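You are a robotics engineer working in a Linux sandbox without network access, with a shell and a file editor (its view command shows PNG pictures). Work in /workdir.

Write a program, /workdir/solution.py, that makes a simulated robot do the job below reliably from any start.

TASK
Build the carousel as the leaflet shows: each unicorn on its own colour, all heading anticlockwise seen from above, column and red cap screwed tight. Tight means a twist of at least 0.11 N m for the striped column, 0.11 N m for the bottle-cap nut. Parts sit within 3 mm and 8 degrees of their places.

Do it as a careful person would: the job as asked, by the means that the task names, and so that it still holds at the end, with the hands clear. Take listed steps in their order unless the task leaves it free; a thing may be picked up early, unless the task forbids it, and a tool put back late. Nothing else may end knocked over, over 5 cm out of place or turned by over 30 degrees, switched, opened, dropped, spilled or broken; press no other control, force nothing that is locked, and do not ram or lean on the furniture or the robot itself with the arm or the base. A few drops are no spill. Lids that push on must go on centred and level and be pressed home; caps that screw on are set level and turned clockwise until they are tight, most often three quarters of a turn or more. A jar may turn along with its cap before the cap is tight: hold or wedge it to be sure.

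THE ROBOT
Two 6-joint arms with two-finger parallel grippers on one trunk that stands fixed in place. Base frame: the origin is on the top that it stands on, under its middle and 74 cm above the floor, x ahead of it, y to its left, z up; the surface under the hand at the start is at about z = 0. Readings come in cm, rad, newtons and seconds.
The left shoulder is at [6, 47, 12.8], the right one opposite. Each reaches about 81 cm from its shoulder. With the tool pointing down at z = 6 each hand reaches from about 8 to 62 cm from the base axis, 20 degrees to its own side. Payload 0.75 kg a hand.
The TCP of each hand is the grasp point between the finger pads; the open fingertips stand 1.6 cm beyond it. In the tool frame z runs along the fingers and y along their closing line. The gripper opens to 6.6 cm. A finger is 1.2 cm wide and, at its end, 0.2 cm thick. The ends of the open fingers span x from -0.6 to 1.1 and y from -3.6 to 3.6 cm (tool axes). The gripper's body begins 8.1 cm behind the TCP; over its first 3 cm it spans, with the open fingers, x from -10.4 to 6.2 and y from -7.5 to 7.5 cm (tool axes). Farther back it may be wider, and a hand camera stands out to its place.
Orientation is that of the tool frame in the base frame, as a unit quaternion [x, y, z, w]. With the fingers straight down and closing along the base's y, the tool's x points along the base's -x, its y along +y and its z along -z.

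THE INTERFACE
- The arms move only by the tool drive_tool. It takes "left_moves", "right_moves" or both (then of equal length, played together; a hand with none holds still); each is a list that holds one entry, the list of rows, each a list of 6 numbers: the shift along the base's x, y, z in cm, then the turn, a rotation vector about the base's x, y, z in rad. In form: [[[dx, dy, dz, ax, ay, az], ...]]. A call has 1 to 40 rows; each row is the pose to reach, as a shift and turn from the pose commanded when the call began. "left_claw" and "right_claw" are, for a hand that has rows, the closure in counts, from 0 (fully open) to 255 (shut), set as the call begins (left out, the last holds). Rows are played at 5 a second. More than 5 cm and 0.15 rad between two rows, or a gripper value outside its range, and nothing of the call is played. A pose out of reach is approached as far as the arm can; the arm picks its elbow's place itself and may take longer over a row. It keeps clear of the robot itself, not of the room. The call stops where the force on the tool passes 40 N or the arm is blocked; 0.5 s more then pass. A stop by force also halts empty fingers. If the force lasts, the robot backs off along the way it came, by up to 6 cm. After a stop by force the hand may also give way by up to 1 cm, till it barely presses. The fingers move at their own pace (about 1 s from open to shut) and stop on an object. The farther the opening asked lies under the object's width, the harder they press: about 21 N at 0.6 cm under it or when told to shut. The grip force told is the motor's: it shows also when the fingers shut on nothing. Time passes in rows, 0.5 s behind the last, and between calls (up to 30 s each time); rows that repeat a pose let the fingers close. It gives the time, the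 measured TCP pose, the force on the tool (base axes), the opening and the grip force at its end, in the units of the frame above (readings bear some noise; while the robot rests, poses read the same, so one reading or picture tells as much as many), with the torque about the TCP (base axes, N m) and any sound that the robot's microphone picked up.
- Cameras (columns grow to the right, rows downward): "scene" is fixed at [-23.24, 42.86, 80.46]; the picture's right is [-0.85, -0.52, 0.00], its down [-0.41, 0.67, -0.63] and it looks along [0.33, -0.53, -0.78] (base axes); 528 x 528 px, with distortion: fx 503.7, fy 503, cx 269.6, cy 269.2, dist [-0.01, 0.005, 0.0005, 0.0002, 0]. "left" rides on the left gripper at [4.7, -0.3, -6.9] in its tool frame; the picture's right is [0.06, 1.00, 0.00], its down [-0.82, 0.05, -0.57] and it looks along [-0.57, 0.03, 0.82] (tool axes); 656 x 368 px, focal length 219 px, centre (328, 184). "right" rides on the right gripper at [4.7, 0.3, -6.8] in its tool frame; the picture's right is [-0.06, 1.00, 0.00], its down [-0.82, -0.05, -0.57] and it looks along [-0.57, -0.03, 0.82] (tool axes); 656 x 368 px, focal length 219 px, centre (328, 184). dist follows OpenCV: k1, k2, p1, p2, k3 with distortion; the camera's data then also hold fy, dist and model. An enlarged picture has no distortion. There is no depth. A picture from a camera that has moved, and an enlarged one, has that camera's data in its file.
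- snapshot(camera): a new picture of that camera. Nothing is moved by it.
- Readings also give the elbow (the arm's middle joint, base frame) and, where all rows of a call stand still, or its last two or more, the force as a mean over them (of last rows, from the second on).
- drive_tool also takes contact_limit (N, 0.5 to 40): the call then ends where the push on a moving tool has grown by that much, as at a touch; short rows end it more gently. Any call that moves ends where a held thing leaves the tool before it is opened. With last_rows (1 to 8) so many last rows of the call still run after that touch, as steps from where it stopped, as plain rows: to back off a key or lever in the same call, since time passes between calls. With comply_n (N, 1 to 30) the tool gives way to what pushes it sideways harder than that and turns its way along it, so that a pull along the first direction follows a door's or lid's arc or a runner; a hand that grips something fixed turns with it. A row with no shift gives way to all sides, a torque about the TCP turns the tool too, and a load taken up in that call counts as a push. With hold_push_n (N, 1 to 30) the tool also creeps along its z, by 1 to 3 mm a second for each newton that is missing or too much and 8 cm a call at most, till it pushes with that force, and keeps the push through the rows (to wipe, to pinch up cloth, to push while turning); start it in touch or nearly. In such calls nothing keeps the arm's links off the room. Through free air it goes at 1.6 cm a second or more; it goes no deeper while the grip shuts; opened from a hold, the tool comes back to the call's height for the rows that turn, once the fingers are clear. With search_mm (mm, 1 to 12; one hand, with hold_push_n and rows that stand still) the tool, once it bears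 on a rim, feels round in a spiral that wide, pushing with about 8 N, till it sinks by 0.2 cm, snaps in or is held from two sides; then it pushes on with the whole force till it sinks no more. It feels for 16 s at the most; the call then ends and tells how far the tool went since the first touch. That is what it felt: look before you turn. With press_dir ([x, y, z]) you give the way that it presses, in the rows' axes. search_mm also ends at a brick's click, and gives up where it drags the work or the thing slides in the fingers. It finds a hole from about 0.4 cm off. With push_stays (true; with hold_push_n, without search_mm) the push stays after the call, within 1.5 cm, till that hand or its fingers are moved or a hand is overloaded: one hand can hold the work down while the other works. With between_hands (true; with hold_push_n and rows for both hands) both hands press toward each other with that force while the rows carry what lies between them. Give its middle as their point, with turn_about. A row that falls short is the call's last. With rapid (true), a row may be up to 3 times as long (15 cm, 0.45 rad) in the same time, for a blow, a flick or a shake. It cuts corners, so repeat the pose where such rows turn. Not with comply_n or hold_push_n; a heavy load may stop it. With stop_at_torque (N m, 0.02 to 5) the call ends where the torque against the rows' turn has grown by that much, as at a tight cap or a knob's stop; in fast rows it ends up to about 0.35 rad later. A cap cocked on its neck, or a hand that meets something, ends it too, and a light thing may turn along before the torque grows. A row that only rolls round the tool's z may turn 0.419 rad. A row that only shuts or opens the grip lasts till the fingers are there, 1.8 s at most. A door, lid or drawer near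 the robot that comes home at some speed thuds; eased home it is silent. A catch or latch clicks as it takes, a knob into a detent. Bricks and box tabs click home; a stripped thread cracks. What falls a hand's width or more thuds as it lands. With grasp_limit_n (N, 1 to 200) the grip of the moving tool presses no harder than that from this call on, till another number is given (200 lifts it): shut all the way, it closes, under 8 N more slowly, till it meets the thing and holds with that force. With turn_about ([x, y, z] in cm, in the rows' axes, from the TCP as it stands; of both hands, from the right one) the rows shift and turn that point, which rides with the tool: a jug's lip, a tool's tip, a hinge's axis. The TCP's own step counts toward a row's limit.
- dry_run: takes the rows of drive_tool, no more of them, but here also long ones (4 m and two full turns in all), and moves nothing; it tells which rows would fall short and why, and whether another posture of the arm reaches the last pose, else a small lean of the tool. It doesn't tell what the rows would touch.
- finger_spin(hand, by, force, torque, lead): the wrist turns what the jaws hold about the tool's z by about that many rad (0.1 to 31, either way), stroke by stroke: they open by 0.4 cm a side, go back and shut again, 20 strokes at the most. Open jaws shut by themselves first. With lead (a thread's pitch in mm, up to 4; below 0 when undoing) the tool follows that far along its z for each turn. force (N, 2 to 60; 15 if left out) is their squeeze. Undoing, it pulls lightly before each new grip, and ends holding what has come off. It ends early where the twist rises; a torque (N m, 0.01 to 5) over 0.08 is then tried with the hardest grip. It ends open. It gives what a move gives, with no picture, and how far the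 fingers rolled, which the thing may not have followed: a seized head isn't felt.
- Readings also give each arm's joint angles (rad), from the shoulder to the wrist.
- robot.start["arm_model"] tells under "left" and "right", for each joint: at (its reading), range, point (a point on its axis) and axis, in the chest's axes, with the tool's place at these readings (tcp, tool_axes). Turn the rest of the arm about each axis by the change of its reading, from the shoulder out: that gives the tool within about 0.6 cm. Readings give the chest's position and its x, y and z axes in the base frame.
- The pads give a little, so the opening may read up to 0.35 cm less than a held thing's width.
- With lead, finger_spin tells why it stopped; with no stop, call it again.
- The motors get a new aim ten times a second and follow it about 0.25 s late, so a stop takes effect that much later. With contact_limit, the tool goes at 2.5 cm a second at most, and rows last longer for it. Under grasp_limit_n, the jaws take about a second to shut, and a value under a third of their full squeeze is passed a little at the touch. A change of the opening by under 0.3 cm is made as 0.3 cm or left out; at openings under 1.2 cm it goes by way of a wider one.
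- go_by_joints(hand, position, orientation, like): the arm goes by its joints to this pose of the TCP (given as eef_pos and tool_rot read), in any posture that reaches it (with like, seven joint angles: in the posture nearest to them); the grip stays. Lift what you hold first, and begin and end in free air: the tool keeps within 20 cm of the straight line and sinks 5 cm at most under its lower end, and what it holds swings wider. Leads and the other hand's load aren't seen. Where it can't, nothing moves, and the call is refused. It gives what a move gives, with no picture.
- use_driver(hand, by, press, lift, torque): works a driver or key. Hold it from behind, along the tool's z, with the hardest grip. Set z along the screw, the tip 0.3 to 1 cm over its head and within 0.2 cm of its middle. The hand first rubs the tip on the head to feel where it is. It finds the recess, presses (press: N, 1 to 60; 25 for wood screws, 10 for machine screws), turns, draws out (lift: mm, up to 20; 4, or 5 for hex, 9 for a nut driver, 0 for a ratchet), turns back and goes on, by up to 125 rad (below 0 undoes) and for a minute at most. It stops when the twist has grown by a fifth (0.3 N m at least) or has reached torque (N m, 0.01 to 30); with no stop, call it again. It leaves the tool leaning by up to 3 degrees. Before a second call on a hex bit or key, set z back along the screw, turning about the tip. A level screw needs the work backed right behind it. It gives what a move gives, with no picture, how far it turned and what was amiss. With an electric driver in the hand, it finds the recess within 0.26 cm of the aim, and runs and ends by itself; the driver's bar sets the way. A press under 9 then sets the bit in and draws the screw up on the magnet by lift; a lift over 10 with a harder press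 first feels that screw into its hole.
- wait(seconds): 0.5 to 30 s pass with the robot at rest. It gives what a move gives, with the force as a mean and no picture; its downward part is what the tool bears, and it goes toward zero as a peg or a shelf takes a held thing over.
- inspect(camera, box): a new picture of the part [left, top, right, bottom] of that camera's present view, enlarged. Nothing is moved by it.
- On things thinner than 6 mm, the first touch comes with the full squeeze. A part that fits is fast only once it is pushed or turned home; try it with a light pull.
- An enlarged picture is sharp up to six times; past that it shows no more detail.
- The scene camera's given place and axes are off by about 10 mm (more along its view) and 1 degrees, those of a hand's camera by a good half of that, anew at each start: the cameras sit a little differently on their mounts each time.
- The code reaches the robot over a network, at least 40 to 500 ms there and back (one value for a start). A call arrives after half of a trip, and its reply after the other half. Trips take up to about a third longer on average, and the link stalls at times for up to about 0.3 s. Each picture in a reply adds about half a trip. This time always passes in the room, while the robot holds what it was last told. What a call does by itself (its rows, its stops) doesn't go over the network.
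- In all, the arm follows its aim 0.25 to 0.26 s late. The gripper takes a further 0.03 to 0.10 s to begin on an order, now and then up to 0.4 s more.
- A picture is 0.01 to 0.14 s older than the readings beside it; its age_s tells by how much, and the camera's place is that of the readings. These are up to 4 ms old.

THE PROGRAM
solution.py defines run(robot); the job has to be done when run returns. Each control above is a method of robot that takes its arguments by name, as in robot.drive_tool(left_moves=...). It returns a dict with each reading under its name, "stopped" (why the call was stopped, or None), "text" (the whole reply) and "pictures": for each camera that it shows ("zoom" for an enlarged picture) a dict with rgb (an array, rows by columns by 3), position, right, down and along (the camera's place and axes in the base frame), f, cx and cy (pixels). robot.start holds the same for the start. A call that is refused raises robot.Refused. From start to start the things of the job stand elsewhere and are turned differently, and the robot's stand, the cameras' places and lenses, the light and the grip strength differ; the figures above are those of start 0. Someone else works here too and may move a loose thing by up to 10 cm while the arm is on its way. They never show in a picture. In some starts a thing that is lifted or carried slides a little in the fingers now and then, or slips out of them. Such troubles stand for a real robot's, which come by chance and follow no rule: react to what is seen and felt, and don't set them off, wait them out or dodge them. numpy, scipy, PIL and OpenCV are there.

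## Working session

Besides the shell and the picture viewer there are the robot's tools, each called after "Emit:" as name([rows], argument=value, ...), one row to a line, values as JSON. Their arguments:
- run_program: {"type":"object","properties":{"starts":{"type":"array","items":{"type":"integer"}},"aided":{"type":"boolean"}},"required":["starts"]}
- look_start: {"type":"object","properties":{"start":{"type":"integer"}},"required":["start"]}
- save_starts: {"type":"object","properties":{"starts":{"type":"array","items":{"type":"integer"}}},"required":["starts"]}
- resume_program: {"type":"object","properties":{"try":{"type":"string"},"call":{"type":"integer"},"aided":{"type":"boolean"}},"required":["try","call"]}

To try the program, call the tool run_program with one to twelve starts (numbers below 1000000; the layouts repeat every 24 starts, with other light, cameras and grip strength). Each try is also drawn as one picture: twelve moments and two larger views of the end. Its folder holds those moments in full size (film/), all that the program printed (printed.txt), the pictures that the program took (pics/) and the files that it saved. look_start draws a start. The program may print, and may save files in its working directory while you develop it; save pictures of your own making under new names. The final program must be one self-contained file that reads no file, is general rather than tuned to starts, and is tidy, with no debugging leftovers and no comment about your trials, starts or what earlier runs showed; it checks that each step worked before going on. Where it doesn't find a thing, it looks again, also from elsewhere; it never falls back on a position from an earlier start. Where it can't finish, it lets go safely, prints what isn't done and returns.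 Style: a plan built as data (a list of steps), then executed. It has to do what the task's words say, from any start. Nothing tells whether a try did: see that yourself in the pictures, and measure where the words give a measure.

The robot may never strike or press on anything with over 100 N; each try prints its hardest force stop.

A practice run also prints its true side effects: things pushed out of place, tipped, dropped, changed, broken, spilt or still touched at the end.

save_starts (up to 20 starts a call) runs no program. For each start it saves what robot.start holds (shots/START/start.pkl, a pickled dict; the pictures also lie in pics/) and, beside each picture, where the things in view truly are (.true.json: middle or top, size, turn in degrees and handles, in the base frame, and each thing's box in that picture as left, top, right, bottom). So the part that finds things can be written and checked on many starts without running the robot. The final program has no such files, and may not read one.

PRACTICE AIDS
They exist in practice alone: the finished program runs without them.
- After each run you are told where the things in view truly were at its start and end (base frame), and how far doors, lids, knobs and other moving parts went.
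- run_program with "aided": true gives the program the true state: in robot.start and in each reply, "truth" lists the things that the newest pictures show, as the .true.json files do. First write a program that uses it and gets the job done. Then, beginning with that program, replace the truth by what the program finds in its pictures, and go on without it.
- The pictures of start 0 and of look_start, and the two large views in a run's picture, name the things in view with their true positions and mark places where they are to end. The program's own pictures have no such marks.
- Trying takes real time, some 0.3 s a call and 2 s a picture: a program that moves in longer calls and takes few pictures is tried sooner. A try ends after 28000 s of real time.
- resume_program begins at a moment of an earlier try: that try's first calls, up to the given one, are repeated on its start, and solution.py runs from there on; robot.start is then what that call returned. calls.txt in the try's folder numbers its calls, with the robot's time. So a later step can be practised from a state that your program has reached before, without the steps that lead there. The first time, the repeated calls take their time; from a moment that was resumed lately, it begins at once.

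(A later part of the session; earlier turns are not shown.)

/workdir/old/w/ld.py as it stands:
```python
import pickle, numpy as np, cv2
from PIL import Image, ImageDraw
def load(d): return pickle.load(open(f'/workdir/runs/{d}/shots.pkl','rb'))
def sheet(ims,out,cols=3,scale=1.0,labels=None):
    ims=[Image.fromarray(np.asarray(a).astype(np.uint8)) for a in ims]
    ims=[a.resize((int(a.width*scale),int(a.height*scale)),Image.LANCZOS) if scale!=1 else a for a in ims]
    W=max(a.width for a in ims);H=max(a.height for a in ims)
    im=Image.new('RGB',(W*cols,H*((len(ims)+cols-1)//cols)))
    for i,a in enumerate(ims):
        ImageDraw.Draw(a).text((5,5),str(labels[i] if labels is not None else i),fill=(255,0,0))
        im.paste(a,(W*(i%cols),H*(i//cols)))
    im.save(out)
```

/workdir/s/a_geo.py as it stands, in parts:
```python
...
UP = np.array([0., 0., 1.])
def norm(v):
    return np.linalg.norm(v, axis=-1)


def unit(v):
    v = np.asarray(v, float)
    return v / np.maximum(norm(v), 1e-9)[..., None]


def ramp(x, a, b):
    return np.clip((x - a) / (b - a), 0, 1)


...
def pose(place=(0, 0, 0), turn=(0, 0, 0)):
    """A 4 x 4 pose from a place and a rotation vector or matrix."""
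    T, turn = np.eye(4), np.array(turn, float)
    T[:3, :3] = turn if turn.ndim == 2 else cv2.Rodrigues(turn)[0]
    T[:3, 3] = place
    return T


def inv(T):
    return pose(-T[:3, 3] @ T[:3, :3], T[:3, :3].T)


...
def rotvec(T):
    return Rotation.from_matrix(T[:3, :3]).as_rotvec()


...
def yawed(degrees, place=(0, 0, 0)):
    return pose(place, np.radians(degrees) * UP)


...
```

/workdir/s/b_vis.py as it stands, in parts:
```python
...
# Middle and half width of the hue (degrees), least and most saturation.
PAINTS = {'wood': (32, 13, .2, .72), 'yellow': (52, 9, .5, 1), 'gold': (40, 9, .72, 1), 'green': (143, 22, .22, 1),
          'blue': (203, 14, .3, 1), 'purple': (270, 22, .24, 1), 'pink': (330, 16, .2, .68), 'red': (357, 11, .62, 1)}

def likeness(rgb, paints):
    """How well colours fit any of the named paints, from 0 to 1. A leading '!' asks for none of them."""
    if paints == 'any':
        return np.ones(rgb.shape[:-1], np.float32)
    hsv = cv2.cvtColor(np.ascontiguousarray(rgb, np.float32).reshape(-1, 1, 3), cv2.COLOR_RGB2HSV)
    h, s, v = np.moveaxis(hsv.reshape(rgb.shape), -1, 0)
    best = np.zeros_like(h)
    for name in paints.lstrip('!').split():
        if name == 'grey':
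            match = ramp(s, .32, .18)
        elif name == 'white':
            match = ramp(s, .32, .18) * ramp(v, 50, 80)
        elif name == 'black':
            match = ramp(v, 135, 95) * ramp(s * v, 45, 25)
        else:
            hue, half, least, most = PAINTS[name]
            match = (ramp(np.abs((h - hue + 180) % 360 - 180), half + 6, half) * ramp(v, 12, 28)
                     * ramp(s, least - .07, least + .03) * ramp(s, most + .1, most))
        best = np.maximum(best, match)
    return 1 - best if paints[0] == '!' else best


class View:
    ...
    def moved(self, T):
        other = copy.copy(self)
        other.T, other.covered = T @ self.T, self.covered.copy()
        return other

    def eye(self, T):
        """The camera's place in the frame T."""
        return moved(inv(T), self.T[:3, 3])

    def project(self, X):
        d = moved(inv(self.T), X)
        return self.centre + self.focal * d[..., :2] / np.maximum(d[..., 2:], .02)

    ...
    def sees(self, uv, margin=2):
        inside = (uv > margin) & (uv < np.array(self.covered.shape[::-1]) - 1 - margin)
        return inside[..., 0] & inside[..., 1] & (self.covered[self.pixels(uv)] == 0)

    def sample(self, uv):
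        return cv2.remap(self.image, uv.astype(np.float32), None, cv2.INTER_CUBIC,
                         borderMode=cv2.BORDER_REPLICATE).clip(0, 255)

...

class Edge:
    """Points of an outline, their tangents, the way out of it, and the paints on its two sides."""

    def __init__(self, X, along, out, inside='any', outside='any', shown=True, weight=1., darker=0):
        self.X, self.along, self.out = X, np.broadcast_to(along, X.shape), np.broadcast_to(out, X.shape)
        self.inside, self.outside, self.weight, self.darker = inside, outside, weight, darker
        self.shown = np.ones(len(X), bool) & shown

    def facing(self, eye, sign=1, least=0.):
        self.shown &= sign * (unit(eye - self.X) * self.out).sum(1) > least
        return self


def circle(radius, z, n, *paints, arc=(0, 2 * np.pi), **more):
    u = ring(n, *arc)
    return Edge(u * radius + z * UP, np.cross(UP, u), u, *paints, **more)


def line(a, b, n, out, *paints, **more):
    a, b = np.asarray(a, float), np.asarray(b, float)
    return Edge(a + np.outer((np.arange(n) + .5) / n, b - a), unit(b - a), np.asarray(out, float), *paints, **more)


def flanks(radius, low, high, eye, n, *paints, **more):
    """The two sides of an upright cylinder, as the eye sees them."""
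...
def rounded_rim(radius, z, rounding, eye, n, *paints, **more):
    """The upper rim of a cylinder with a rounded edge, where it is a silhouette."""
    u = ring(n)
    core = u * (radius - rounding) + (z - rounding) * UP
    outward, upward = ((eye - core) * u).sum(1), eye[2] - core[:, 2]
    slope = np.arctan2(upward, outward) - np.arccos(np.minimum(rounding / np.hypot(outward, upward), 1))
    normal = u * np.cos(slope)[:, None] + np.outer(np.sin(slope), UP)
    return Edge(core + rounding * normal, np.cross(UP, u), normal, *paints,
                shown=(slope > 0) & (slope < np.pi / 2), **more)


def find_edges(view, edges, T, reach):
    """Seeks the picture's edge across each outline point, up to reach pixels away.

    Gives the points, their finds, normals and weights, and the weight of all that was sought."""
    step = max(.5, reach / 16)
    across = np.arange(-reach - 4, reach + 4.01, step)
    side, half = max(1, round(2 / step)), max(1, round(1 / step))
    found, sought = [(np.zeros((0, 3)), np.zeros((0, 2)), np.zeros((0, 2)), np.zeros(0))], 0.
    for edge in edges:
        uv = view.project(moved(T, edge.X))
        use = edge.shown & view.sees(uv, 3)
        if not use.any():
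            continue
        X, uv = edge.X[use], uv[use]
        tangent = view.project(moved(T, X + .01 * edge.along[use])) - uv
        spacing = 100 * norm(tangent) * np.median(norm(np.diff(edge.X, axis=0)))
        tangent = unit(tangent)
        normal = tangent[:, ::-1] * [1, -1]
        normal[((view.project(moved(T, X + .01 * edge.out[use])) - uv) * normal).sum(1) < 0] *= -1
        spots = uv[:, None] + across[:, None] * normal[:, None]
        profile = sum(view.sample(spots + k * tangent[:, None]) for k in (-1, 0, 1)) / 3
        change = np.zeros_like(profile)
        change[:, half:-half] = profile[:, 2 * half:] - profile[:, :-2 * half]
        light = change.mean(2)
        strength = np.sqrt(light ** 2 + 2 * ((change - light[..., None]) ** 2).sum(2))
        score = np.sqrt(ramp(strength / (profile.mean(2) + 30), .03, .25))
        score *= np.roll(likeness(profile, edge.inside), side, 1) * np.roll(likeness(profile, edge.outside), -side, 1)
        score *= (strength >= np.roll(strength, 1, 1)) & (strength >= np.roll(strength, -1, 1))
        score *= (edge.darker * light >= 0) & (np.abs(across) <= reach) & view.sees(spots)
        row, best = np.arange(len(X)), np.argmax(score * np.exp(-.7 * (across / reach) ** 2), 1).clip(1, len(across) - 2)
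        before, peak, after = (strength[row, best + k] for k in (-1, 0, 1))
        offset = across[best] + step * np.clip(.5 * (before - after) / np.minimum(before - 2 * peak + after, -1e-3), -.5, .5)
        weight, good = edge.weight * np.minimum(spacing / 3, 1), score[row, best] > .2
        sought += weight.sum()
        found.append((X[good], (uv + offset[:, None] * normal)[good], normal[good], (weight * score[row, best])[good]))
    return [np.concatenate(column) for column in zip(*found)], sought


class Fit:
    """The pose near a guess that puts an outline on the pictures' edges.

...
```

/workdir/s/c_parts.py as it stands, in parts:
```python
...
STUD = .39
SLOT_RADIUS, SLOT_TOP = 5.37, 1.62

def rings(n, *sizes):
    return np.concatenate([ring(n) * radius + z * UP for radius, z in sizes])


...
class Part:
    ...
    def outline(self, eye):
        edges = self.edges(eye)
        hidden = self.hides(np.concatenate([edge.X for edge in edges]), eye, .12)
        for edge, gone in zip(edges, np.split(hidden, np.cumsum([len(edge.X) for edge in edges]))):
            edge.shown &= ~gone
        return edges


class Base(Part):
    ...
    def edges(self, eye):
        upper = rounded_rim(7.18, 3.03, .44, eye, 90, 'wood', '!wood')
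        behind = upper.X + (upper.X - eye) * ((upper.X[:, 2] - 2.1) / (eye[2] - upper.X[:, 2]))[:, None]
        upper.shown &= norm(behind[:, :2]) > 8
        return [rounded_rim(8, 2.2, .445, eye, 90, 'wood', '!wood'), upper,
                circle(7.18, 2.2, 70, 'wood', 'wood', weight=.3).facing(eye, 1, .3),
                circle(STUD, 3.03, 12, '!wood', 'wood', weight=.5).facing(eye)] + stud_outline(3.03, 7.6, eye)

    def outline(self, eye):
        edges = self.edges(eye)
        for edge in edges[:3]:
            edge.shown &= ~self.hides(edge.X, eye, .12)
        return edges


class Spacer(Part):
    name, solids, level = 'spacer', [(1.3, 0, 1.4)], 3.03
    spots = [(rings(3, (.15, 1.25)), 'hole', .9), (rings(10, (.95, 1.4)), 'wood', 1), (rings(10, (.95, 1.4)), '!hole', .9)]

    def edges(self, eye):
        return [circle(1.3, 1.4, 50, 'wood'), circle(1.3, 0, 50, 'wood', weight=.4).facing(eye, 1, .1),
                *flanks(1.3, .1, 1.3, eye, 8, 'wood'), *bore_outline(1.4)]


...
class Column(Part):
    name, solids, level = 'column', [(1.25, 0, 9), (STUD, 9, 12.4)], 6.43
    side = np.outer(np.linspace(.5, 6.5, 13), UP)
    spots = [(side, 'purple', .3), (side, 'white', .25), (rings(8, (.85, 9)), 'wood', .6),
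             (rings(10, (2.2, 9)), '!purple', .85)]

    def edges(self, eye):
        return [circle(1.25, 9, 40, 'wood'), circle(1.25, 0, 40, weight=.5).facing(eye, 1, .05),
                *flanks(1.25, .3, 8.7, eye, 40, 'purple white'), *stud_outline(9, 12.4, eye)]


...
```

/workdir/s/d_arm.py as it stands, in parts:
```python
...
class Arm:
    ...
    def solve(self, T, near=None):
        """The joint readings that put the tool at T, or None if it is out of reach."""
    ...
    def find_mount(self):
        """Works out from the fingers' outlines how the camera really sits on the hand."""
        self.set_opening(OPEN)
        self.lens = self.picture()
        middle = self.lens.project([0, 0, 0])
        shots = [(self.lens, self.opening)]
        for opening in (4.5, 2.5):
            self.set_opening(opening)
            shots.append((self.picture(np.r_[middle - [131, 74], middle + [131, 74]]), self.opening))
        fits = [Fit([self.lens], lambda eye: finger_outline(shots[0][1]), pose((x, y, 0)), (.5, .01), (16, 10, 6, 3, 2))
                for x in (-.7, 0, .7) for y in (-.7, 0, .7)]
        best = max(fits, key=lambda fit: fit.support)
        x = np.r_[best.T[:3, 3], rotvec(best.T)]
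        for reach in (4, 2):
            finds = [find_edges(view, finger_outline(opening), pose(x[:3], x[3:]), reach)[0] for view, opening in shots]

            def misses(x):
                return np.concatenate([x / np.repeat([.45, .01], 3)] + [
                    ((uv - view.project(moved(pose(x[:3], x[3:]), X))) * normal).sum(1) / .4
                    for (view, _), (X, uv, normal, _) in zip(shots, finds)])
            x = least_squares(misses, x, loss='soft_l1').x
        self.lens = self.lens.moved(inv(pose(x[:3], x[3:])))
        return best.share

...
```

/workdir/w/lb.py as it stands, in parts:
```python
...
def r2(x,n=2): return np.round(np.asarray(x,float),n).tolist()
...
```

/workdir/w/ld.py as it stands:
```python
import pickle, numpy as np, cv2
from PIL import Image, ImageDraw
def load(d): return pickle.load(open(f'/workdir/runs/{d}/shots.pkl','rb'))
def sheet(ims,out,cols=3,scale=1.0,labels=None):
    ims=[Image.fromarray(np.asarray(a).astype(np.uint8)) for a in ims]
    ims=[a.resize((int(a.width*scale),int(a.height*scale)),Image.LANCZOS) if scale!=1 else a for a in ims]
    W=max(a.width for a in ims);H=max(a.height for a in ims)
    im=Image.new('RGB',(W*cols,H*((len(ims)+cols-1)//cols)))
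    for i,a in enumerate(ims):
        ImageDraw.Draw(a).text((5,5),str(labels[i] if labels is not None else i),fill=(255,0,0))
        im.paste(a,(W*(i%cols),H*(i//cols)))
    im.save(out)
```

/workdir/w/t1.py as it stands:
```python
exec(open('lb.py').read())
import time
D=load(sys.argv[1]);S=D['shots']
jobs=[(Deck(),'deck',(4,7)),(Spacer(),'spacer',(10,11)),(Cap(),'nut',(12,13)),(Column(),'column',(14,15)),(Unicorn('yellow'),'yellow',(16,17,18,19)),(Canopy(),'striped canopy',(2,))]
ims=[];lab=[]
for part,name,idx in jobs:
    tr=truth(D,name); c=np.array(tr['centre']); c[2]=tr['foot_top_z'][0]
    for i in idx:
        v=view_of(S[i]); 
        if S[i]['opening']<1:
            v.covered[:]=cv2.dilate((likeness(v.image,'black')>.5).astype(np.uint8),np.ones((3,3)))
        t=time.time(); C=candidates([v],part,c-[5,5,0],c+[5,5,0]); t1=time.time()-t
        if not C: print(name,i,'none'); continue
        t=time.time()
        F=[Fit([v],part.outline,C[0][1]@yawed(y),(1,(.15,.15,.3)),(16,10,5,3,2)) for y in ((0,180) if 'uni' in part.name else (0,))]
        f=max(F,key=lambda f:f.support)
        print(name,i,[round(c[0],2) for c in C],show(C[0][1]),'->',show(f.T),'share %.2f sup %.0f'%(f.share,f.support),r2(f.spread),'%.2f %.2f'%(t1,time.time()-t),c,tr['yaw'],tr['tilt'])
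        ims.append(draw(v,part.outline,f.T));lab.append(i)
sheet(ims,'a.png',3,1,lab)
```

View /workdir/w/a.png

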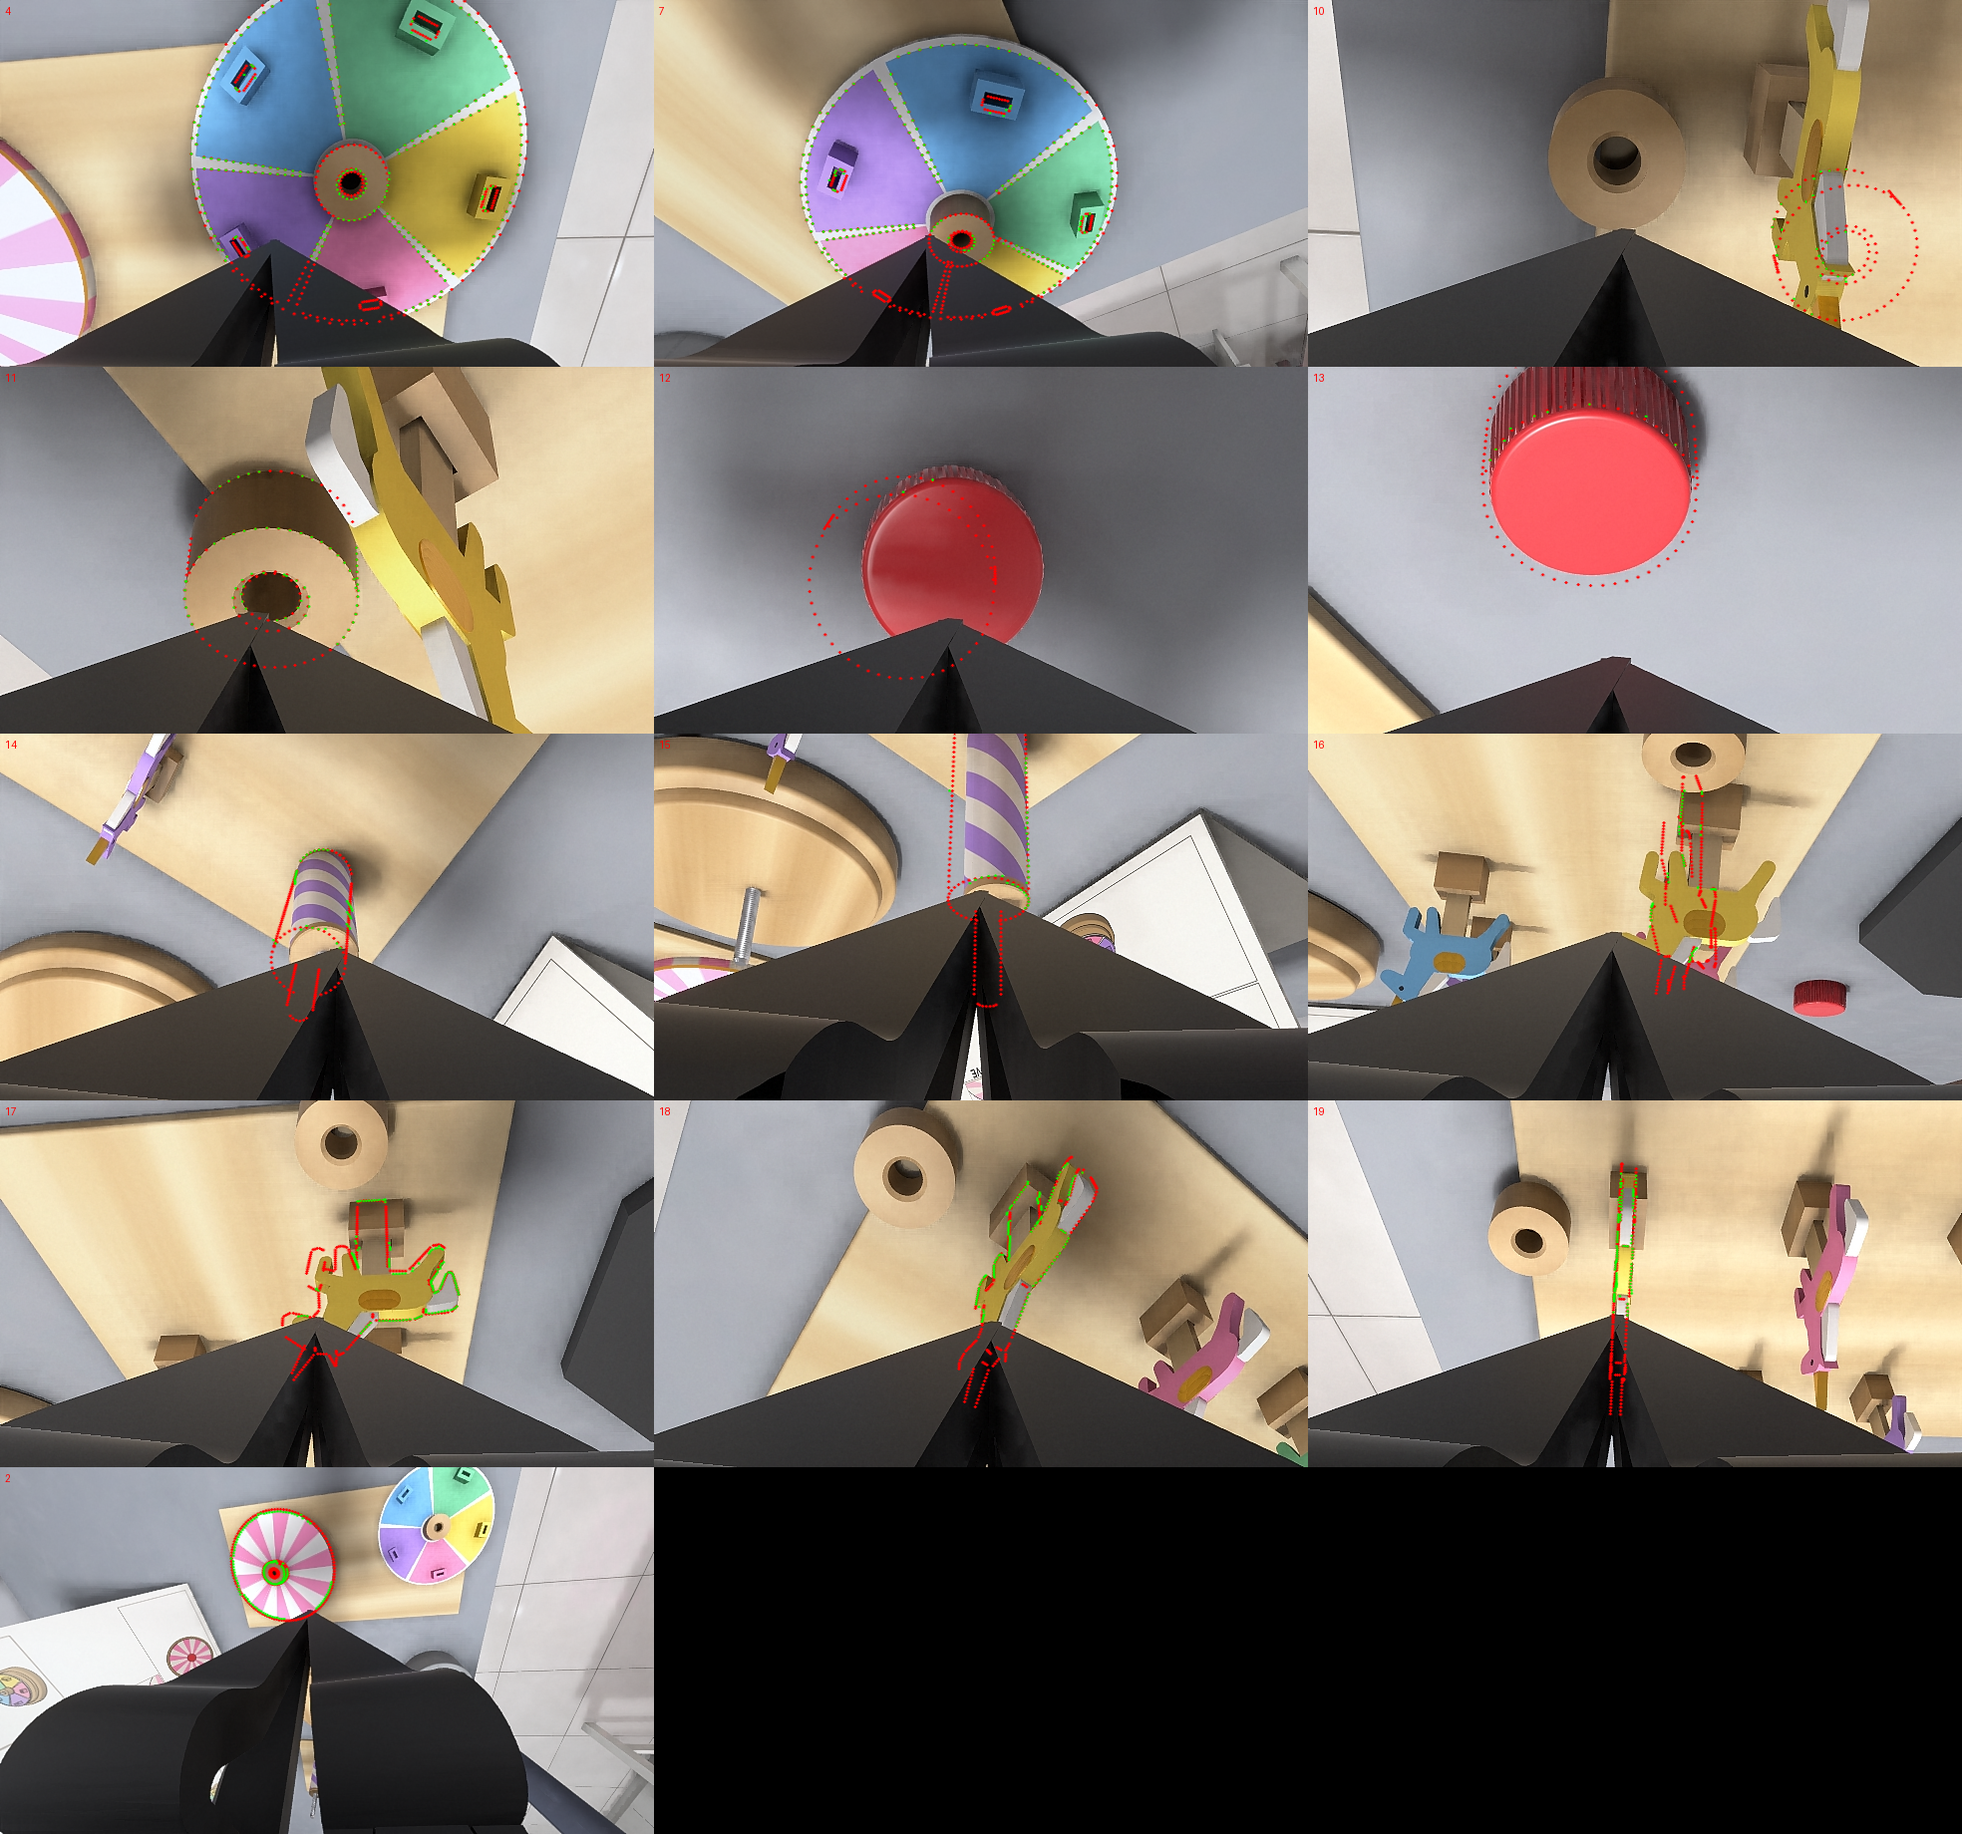

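```bash
cd /workdir/w; python - <<'E'
exec(open('lb.py').read())
D=load('008_start1');S=D['shots']
def hsv(i,x,y,n):
    c=S[i]['rgb'][y-1:y+2,x-1:x+2].reshape(-1,3).mean(0).astype(np.float32); h=cv2.cvtColor(c.reshape(1,1,3),cv2.COLOR_RGB2HSV)[0,0]; print(n,c.round(),h.round(2))
hsv(13,283,130,'nut top');hsv(13,283,20,'nut side');hsv(12,300,200,'nut dark');hsv(12,300,105,'nut side')
hsv(16,420,165,'yel shade');hsv(16,395,190,'saddle');hsv(16,400,125,'stick');hsv(16,300,100,'board');hsv(16,500,60,'board');hsv(16,465,195,'tail');hsv(16,400,70,'holder')
hsv(19,318,170,'yel top');hsv(19,520,160,'pink');hsv(19,515,290,'horn');hsv(19,545,130,'tail');hsv(18,400,130,'yel');hsv(18,500,100,'board shade');hsv(17,350,200,'yel')
hsv(11,230,230,'spacer top');hsv(11,270,130,'spacer side');hsv(11,440,270,'yel');hsv(11,400,210,'yel lit');hsv(11,600,250,'board lit');hsv(11,330,80,'tail')
hsv(15,340,50,'col');hsv(15,340,75,'col');hsv(15,345,160,'col top');hsv(4,520,160,'deck yel');hsv(4,270,200,'deck pur');hsv(4,400,250,'deck pink');hsv(5,250,200,'deck blue')
E
```

```text
nut top [254.  92.  99.] [357.17   0.64 254.33]
nut side [116.  47.  51.] [356.04   0.6  115.89]
nut dark [148.  41.  45.] [357.89   0.72 148.33]
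nut side [94. 59. 63.] [352.82   0.37  93.56]
yel shade [178. 151.  60.] [ 45.96   0.66 178.44]
saddle [149. 110.  34.] [ 39.48   0.77 149.44]
stick [144. 121.  91.] [ 34.03   0.37 144.  ]
board [232. 207. 160.] [ 38.87   0.31 232.22]
board [232. 208. 166.] [ 38.38   0.28 231.67]
tail [176. 170. 167.] [2.296e+01 5.000e-02 1.760e+02]
holder [107.  83.  55.] [ 32.26   0.48 106.67]
yel top [255. 240. 115.] [ 53.67   0.55 254.56]
pink [200. 109. 133.] [343.8    0.46 200.33]
horn [160. 117.  38.] [ 38.84   0.76 160.22]
tail [189. 178. 168.] [2.8450e+01 1.1000e-01 1.8911e+02]
yel [161. 137.  55.] [ 46.29   0.66 160.67]
board shade [157. 134. 104.] [ 34.41   0.34 156.78]
yel [179. 151.  61.] [ 45.68   0.66 179.  ]
spacer top [202. 169. 126.] [ 33.99   0.38 202.11]
spacer side [71. 51. 29.] [30.88  0.59 71.33]
yel [211. 204. 192.] [3.6690e+01 9.0000e-02 2.1111e+02]
yel lit [244. 241. 136.] [ 58.63   0.44 243.56]
board lit [234. 208. 165.] [ 37.78   0.29 234.  ]
tail [199. 197. 195.] [2.1540e+01 2.0000e-02 1.9944e+02]
col [141. 112. 144.] [2.9522e+02 2.2000e-01 1.4378e+02]
col [153. 126. 153.] [3.0025e+02 1.7000e-01 1.5267e+02]
col top [226. 190. 143.] [ 34.16   0.37 225.56]
deck yel [217. 197. 108.] [ 49.     0.5  217.33]
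deck pur [108.  85. 147.] [262.08   0.42 147.22]
deck pink [175. 100. 135.] [332.12   0.43 174.89]
deck blue [ 80. 128. 172.] [209.06   0.54 172.33]
```

```bash
cd /workdir/s; python - <<'E'
s=open('b_vis.py').read()
a=s.index("PAINTS = {"); b=s.index("def likeness")
s=s[:a]+"""PAINTS = {'wood': (32, 13, .2, .72), 'yellow': (54, 9, .42, 1), 'gold': (39, 8, .66, 1), 'green': (143, 24, .2, 1),
          'blue': (205, 15, .28, 1), 'purple': (277, 24, .19, 1), 'pink': (333, 14, .2, .6), 'red': (357, 10, .5, 1)}


"""+s[b:]
s=s.replace('''    def eye(self, T):''','''    def halved(self):
        if 'half' not in self.maps:
            self.maps['half'] = cv2.pyrDown(self.image), {}
        other = copy.copy(self)
        (other.image, other.maps), other.covered = self.maps['half'], self.covered[::2, ::2]
        other.focal, other.centre = self.focal / 2, self.centre / 2
        return other

    def eye(self, T):''')
a=s.index("class Edge:"); b=s.index("def circle")
s=s[:a]+'''class Edge:
    """Points of an outline, the step from each to the next, the way out of it, and the paints on its two sides."""

    def __init__(self, X, along, out, inside='any', outside='any', shown=True, weight=1., darker=0):
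        self.X, self.along, self.out = X, np.broadcast_to(along, X.shape), np.broadcast_to(out, X.shape)
        self.kind = inside, outside, weight, darker
        self.shown = np.ones(len(X), bool) & shown

    def facing(self, eye, sign=1, least=0.):
        self.shown &= sign * (unit(eye - self.X) * self.out).sum(1) > least
        return self


def merged(edges):
    """The shown points of these edges, as one edge of each kind."""
    return [Edge(*(np.concatenate([getattr(edge, name)[edge.shown] for edge in edges if edge.kind == kind])
                   for name in ('X', 'along', 'out')), *kind[:2], True, *kind[2:])
            for kind in dict.fromkeys(edge.kind for edge in edges)]


'''+s[b:]
s=s.replace("return Edge(u * radius + z * UP, np.cross(UP, u), u, *paints, **more)","return Edge(u * radius + z * UP, np.cross(UP, u) * radius * (arc[1] - arc[0]) / n, u, *paints, **more)")
s=s.replace("b - a), unit(b - a), np.asarray(out, float)","b - a), (b - a) / n, np.asarray(out, float)")
s=s.replace("return Edge(core + rounding * normal, np.cross(UP, u), normal, *paints,","return Edge(core + rounding * normal, np.cross(UP, u) * radius * 2 * np.pi / n, normal, *paints,")
a=s.index("def find_edges")
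s=s[:a]+'''def find_edges(view, edges, T, reach):
    """Seeks the picture's edge across each outline point, up to reach pixels away.

    Gives the points, their finds, normals and weights, and the weight of all that was sought."""
    across = np.arange(-int(reach) - 4, int(reach) + 4.1, .5)
    found, sought = [(np.zeros((0, 3)), np.zeros((0, 2)), np.zeros((0, 2)), np.zeros(0))], 0.
    for edge in merged(edges):
        inside, outside, weight, darker = edge.kind
        uv = view.project(moved(T, edge.X))
        use = view.sees(uv, 3)
        if not use.any():
            continue
        X, uv = edge.X[use], uv[use]
        tangent = view.project(moved(T, X + .1 * edge.along[use])) - uv
        weight, tangent = weight * np.minimum(norm(tangent) / .3, 1), unit(tangent)
        normal = tangent[:, ::-1] * [1, -1]
        normal[((view.project(moved(T, X + .01 * edge.out[use])) - uv) * normal).sum(1) < 0] *= -1
        spots = uv[:, None] + across[:, None] * normal[:, None]
        profile = sum(view.sample(spots + k * tangent[:, None]) for k in (-1, 0, 1)) / 3
        change = np.roll(profile, -2, 1) - np.roll(profile, 2, 1)
        light = change.mean(2)
        strength = np.sqrt(light ** 2 + 2 * ((change - light[..., None]) ** 2).sum(2))
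        score = np.sqrt(ramp(strength / (profile.mean(2) + 30), .03, .25))
        score *= np.roll(likeness(profile, inside), 4, 1) * np.roll(likeness(profile, outside), -4, 1)
        score *= (strength >= np.roll(strength, 1, 1)) & (strength >= np.roll(strength, -1, 1))
        score *= (darker * light >= 0) & (np.abs(across) <= reach) & view.sees(spots)
        row, best = np.arange(len(X)), np.argmax(score * np.exp(-.7 * (across / reach) ** 2), 1).clip(1, len(across) - 2)
        before, peak, after = (strength[row, best + k] for k in (-1, 0, 1))
        offset = across[best] + np.clip(.25 * (before - after) / np.minimum(before - 2 * peak + after, -1e-3), -.25, .25)
        good = score[row, best] > .2
        sought += weight.sum()
        found.append((X[good], (uv + offset[:, None] * normal)[good], normal[good], (weight * score[row, best])[good]))
    return [np.concatenate(column) for column in zip(*found)], sought


class Fit:
    """The pose within reach of a guess that puts an outline on the pictures' edges.

    slack is the spread of the guess along and about its own axes (cm, rad). share tells how much of the visible
    outline lies on edges, and support how much outline that is."""

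    def __init__(self, views, outline, guess, slack, reach=.6):
        prior = np.diag(1 / np.r_[np.broadcast_to(slack[0], 3), np.broadcast_to(slack[1], 3)] ** 2)
        T, rounds_left = guess, 2
        while rounds_left:
            finds = []
            for view in views:
                pixels = reach * view.focal / norm(view.eye(T))
                while pixels > 9:
                    view, pixels = view.halved(), pixels / 2
                finds.append((view, max(pixels, 2.5), *find_edges(view, outline(view.eye(T)), T, max(pixels, 2.5))))
            for turn in range(4):
                off = inv(guess) @ T
                H, b, self.support = prior.copy(), -prior @ np.r_[off[:3, 3], rotvec(off)], 0.
                for view, pixels, (X, uv, normal, weight), _ in finds:
                    seen, scale = inv(view.T) @ T, max(.5, pixels / (1 + 1.3 * turn))
                    d = moved(seen, X)
                    miss = ((uv - view.project(moved(T, X))) * normal).sum(1)
                    G = np.c_[normal, -(normal * d[:, :2]).sum(1) / d[:, 2]] * (view.focal / d[:, 2:]) @ seen[:3, :3]
                    J = np.c_[G, np.cross(X, G)]
                    w = weight / (1 + (miss / scale) ** 2) ** 2 / (2 * scale) ** 2
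                    H += J.T @ (J * w[:, None])
                    b += J.T @ (w * miss)
                    self.support += weight[np.abs(miss) < 1.2].sum()
                step = np.linalg.solve(H, b)
                T = T @ pose(step[:3], step[3:])
            rounds_left -= all(reach * view.focal / norm(view.eye(T)) < 4 for view in views)
            reach *= .6
        self.T, self.spread = T, np.sqrt(np.diag(np.linalg.inv(H)))
        self.share = self.support / max(sum(find[3] for find in finds), 1)
'''
open('b_vis.py','w').write(s)
s=open('d_arm.py').read()
s=s.replace("pose((x, y, 0)), (.5, .01), (16, 10, 6, 3, 2))","pose((x, y, 0)), (.5, .01))")
open('d_arm.py','w').write(s)
s=open('c_parts.py').read()
s=s.replace("        edges = self.edges(eye)\n        hidden","        edges = merged(self.edges(eye))\n        hidden")
s=s.replace("(rings(3, (.15, 1.25)), 'hole', .9)","(rings(6, (.28, 1.25)), 'hole', .7)")
s=s.replace("[(1.25, 0, 9), (STUD, 9, 12.4)]","[(1.1, 0, 9), (STUD, 9, 12.4)]").replace("circle(1.25, 9,","circle(1.1, 9,").replace("circle(1.25, 0,","circle(1.1, 0,").replace("flanks(1.25,","flanks(1.1,")
s=s.replace("SLOT_RADIUS, SLOT_TOP = 5.37, 1.62","SLOT_RADIUS, SLOT_TOP = 5.45, 1.62")
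open('c_parts.py','w').write(s)
E
cd ../w; python - <<'E'
s=open('t1.py').read()
s=s.replace("v.covered[:]=cv2.dilate((likeness(v.image,'black')>.5).astype(np.uint8),np.ones((3,3)))","pass")
s=s.replace("C[0][1]@yawed(y),(1,(.15,.15,.3)),(16,10,5,3,2)) for y","c_[1]@yawed(y),(1,(.15,.15,.3)),.8) for c_ in C for y").replace("[round(c[0],2) for c in C]","r2([c[0] for c in C])")
open('t1.py','w').write(s)
E
python t1.py 008_start13 | cut -c1-230;python t1.py 008_start1 | cut -c1-230
```

```text
deck 4 [0.83] [0.9, -30.6, 0.6] yaw -165.0 tilt [0.0, 0.0] -> [1.69, -30.82, 1.17] yaw -171.0 tilt [-0.9, 2.2] share 0.88 sup 261 [0.0, 0.0, 0.01, 0.0, 0.0, 0.0] 0.05 0.06 [  0.9 -29.6   0.6] -78.0 0
deck 7 [0.31] [0.9, -30.6, 0.6] yaw 180.0 tilt [0.0, 0.0] -> [1.44, -30.69, 0.91] yaw -170.6 tilt [1.0, 2.4] share 0.85 sup 247 [0.01, 0.01, 0.01, 0.0, 0.0, 0.0] 0.03 0.05 [  0.9 -29.6   0.6] -78.0 0
spacer 10 [0.92, 0.81, 0.54, 0.46] [-0.3, 27.05, -0.2] yaw 0.0 tilt [0.0, 0.0] -> [-0.2, 27.08, -0.42] yaw 0.2 tilt [-8.1, 3.1] share 0.56 sup 51 [0.04, 0.04, 0.08, 0.02, 0.03, 0.3] 0.02 0.10 [-1.3 27.8 -0.2] 147.0 20
spacer 11 [0.8, 0.74, 0.38, 0.34] [0.7, 27.8, -0.2] yaw 0.0 tilt [0.0, 0.0] -> [-0.64, 27.13, -0.6] yaw -0.1 tilt [-9.2, 4.2] share 0.26 sup 26 [0.06, 0.05, 0.08, 0.02, 0.03, 0.29] 0.02 0.11 [-1.3 27.8 -0.2] 147.0 20
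nut 12 [0.88, 0.57, 0.43] [21.55, 26.9, 0.6] yaw 0.0 tilt [0.0, 0.0] -> [21.69, 27.09, 0.15] yaw 0.3 tilt [-1.9, 0.2] share 0.68 sup 45 [0.03, 0.02, 0.05, 0.01, 0.02, 0.3] 0.01 0.06 [20.8 26.9  0.6] -113.0 0
nut 13 [0.88, 0.63, 0.49, 0.22] [21.55, 26.4, 0.6] yaw 0.0 tilt [0.0, 0.0] -> [21.99, 26.59, 0.45] yaw -0.7 tilt [-1.8, -0.5] share 0.66 sup 48 [0.04, 0.02, 0.04, 0.01, 0.01, 0.3] 0.00 0.08 [20.8 26.9  0.6] -113.0 0
column 14 [0.76] [23.5, 15.0, 0.6] yaw 0.0 tilt [0.0, 0.0] -> [23.56, 15.0, 0.75] yaw 0.0 tilt [-1.4, 0.5] share 0.30 sup 34 [0.06, 0.1, 0.34, 0.01, 0.01, 0.3] 0.01 0.02 [22.5 15.   0.6] 88.0 0
column 15 [0.6] [25.5, 14.0, 0.6] yaw 0.0 tilt [0.0, 0.0] -> [25.32, 14.13, 0.64] yaw -0.0 tilt [-3.2, -0.3] share 0.12 sup 12 [0.2, 0.27, 0.38, 0.02, 0.03, 0.3] 0.01 0.02 [22.5 15.   0.6] 88.0 0
yellow 16 [0.5, 0.21] [4.19, 25.01, 0.6] yaw 180.0 tilt [0.0, 0.0] -> [1.29, 23.11, 0.61] yaw 177.1 tilt [-0.1, -1.3] share 0.12 sup 24 [0.94, 0.07, 0.58, 0.01, 0.13, 0.03] 0.01 0.17 [ 2.7 24.7  0.6] -92.0 1
yellow 17 [0.33] [3.01, 25.6, 0.6] yaw -20.0 tilt [0.0, 0.0] -> [2.98, 25.61, 0.55] yaw 161.2 tilt [-2.0, -3.9] share 0.11 sup 16 [0.75, 0.1, 0.68, 0.01, 0.08, 0.03] 0.01 0.08 [ 2.7 24.7  0.6] -92.0 1
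yellow 18 [0.29] [3.6, 25.01, 0.6] yaw -60.0 tilt [0.0, 0.0] -> [3.74, 25.03, 0.71] yaw -61.6 tilt [0.9, -0.0] share 0.12 sup 18 [0.47, 0.07, 0.82, 0.01, 0.12, 0.02] 0.01 0.08 [ 2.7 24.7  0.6] -92.0 1
yellow 19 [0.38] [3.6, 23.83, 0.6] yaw -100.0 tilt [0.0, 0.0] -> [3.99, 24.15, 0.54] yaw -95.9 tilt [-5.4, 0.8] share 0.48 sup 71 [0.51, 0.01, 0.47, 0.0, 0.1, 0.0] 0.01 0.08 [ 2.7 24.7  0.6] -92.0 1
striped canopy 2 [0.43, 0.2, 0.12] [23.2, -28.5, 0.6] yaw 0.0 tilt [0.0, 0.0] -> [23.15, -29.61, 0.8] yaw -0.5 tilt [-2.9, 0.8] share 0.63 sup 61 [0.06, 0.07, 0.21, 0.04, 0.02, 0.28] 0.02 0.05 [ 23.2 -27.5   0.6] -171.0 0
deck 4 [0.83] [1.0, -23.7, 0.6] yaw 105.0 tilt [0.0, 0.0] -> [0.76, -23.57, 0.4] yaw 100.0 tilt [3.6, 1.2] share 0.84 sup 280 [0.0, 0.0, 0.01, 0.0, 0.0, 0.0] 0.05 0.06 [  2.  -22.7   0.6] -170.0 0
deck 7 [0.28] [1.0, -21.7, 0.6] yaw 105.0 tilt [0.0, 0.0] -> [0.85, -22.05, 0.89] yaw 99.3 tilt [3.0, -2.4] share 0.83 sup 229 [0.01, 0.01, 0.01, 0.0, 0.0, 0.0] 0.03 0.06 [  2.  -22.7   0.6] -170.0 0
spacer 10 [0.92, 0.62, 0.57, 0.49] [-2.5, 28.8, 0.6] yaw 0.0 tilt [0.0, 0.0] -> [-2.46, 28.65, 0.19] yaw -5.6 tilt [3.1, -1.0] share 0.86 sup 78 [0.04, 0.15, 0.65, 0.01, 0.01, 0.21] 0.02 0.10 [-2.  27.8  0.6] -107.0 0
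spacer 11 [0.9, 0.58, 0.57, 0.53] [-2.75, 27.8, 0.6] yaw 0.0 tilt [0.0, 0.0] -> [-2.88, 27.61, 0.21] yaw 1.0 tilt [2.5, 0.4] share 0.77 sup 67 [0.03, 0.03, 0.06, 0.01, 0.01, 0.29] 0.02 0.10 [-2.  27.8  0.6] -107.0 0
nut 12 [0.88, 0.69, 0.66] [19.1, 37.1, 0.0] yaw 0.0 tilt [0.0, 0.0] -> [19.03, 37.67, -0.49] yaw 1.6 tilt [0.4, 3.0] share 0.58 sup 31 [0.03, 0.05, 0.26, 0.02, 0.02, 0.29] 0.01 0.05 [19.6 38.1  0. ] 113.0 0
nut 13 [0.88, 0.49, 0.44] [17.6, 38.6, 0.0] yaw 0.0 tilt [0.0, 0.0] -> [17.9, 38.63, -0.02] yaw -1.5 tilt [2.4, -0.7] share 0.13 sup 8 [0.28, 0.18, 0.39, 0.03, 0.03, 0.27] 0.01 0.06 [19.6 38.1  0. ] 113.0 0
column 14 [1.01] [19.0, 19.0, 0.6] yaw 0.0 tilt [0.0, 0.0] -> [19.32, 18.93, 0.81] yaw 0.0 tilt [2.2, 4.0] share 0.61 sup 49 [0.03, 0.06, 0.27, 0.01, 0.0, 0.3] 0.01 0.02 [21.  19.   0.6] 88.0 0
column 15 [1.01] [19.0, 22.0, 0.6] yaw 0.0 tilt [0.0, 0.0] -> [18.79, 21.64, 0.19] yaw 8.2 tilt [1.7, -0.8] share 0.82 sup 75 [0.37, 0.55, 0.45, 0.02, 0.02, 0.19] 0.01 0.02 [21.  19.   0.6] 88.0 0
yellow 16 [0.96] [0.92, 29.5, 0.6] yaw 180.0 tilt [0.0, 0.0] -> [0.97, 29.6, 0.61] yaw -176.4 tilt [0.4, 0.4] share 0.26 sup 48 [0.55, 0.02, 0.61, 0.01, 0.12, 0.01] 0.01 0.08 [ 1.2 28.6  0.6] -92.0 2
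yellow 17 [0.96] [0.92, 29.5, 0.6] yaw 160.0 tilt [0.0, 0.0] -> [0.93, 29.19, 0.72] yaw -20.1 tilt [-0.8, 1.0] share 0.23 sup 30 [0.29, 0.07, 0.42, 0.01, 0.04, 0.01] 0.01 0.07 [ 1.2 28.6  0.6] -92.0 2
yellow 18 [0.72] [0.92, 30.09, 0.6] yaw 100.0 tilt [0.0, 0.0] -> [0.77, 29.99, 0.23] yaw -92.5 tilt [1.0, -1.5] share 0.71 sup 112 [0.08, 0.04, 0.17, 0.0, 0.01, 0.01] 0.01 0.09 [ 1.2 28.6  0.6] -92.0 2
yellow 19 [0.69] [0.92, 30.68, 0.6] yaw -100.0 tilt [0.0, 0.0] -> [0.9, 30.96, 0.75] yaw -93.9 tilt [0.8, 0.1] share 0.35 sup 58 [0.55, 0.02, 0.47, 0.0, 0.12, 0.01] 0.01 0.08 [ 1.2 28.6  0.6] -92.0 2
striped canopy 2 [1.01, 0.26, 0.22] [19.5, -19.4, 0.6] yaw 0.0 tilt [0.0, 0.0] -> [19.75, -19.18, 0.53] yaw -3.0 tilt [3.5, -0.7] share 0.88 sup 125 [0.23, 0.08, 0.84, 0.01, 0.01, 0.1] 0.02 0.04 [ 22.5 -19.4   0.6] 90.0 0
```

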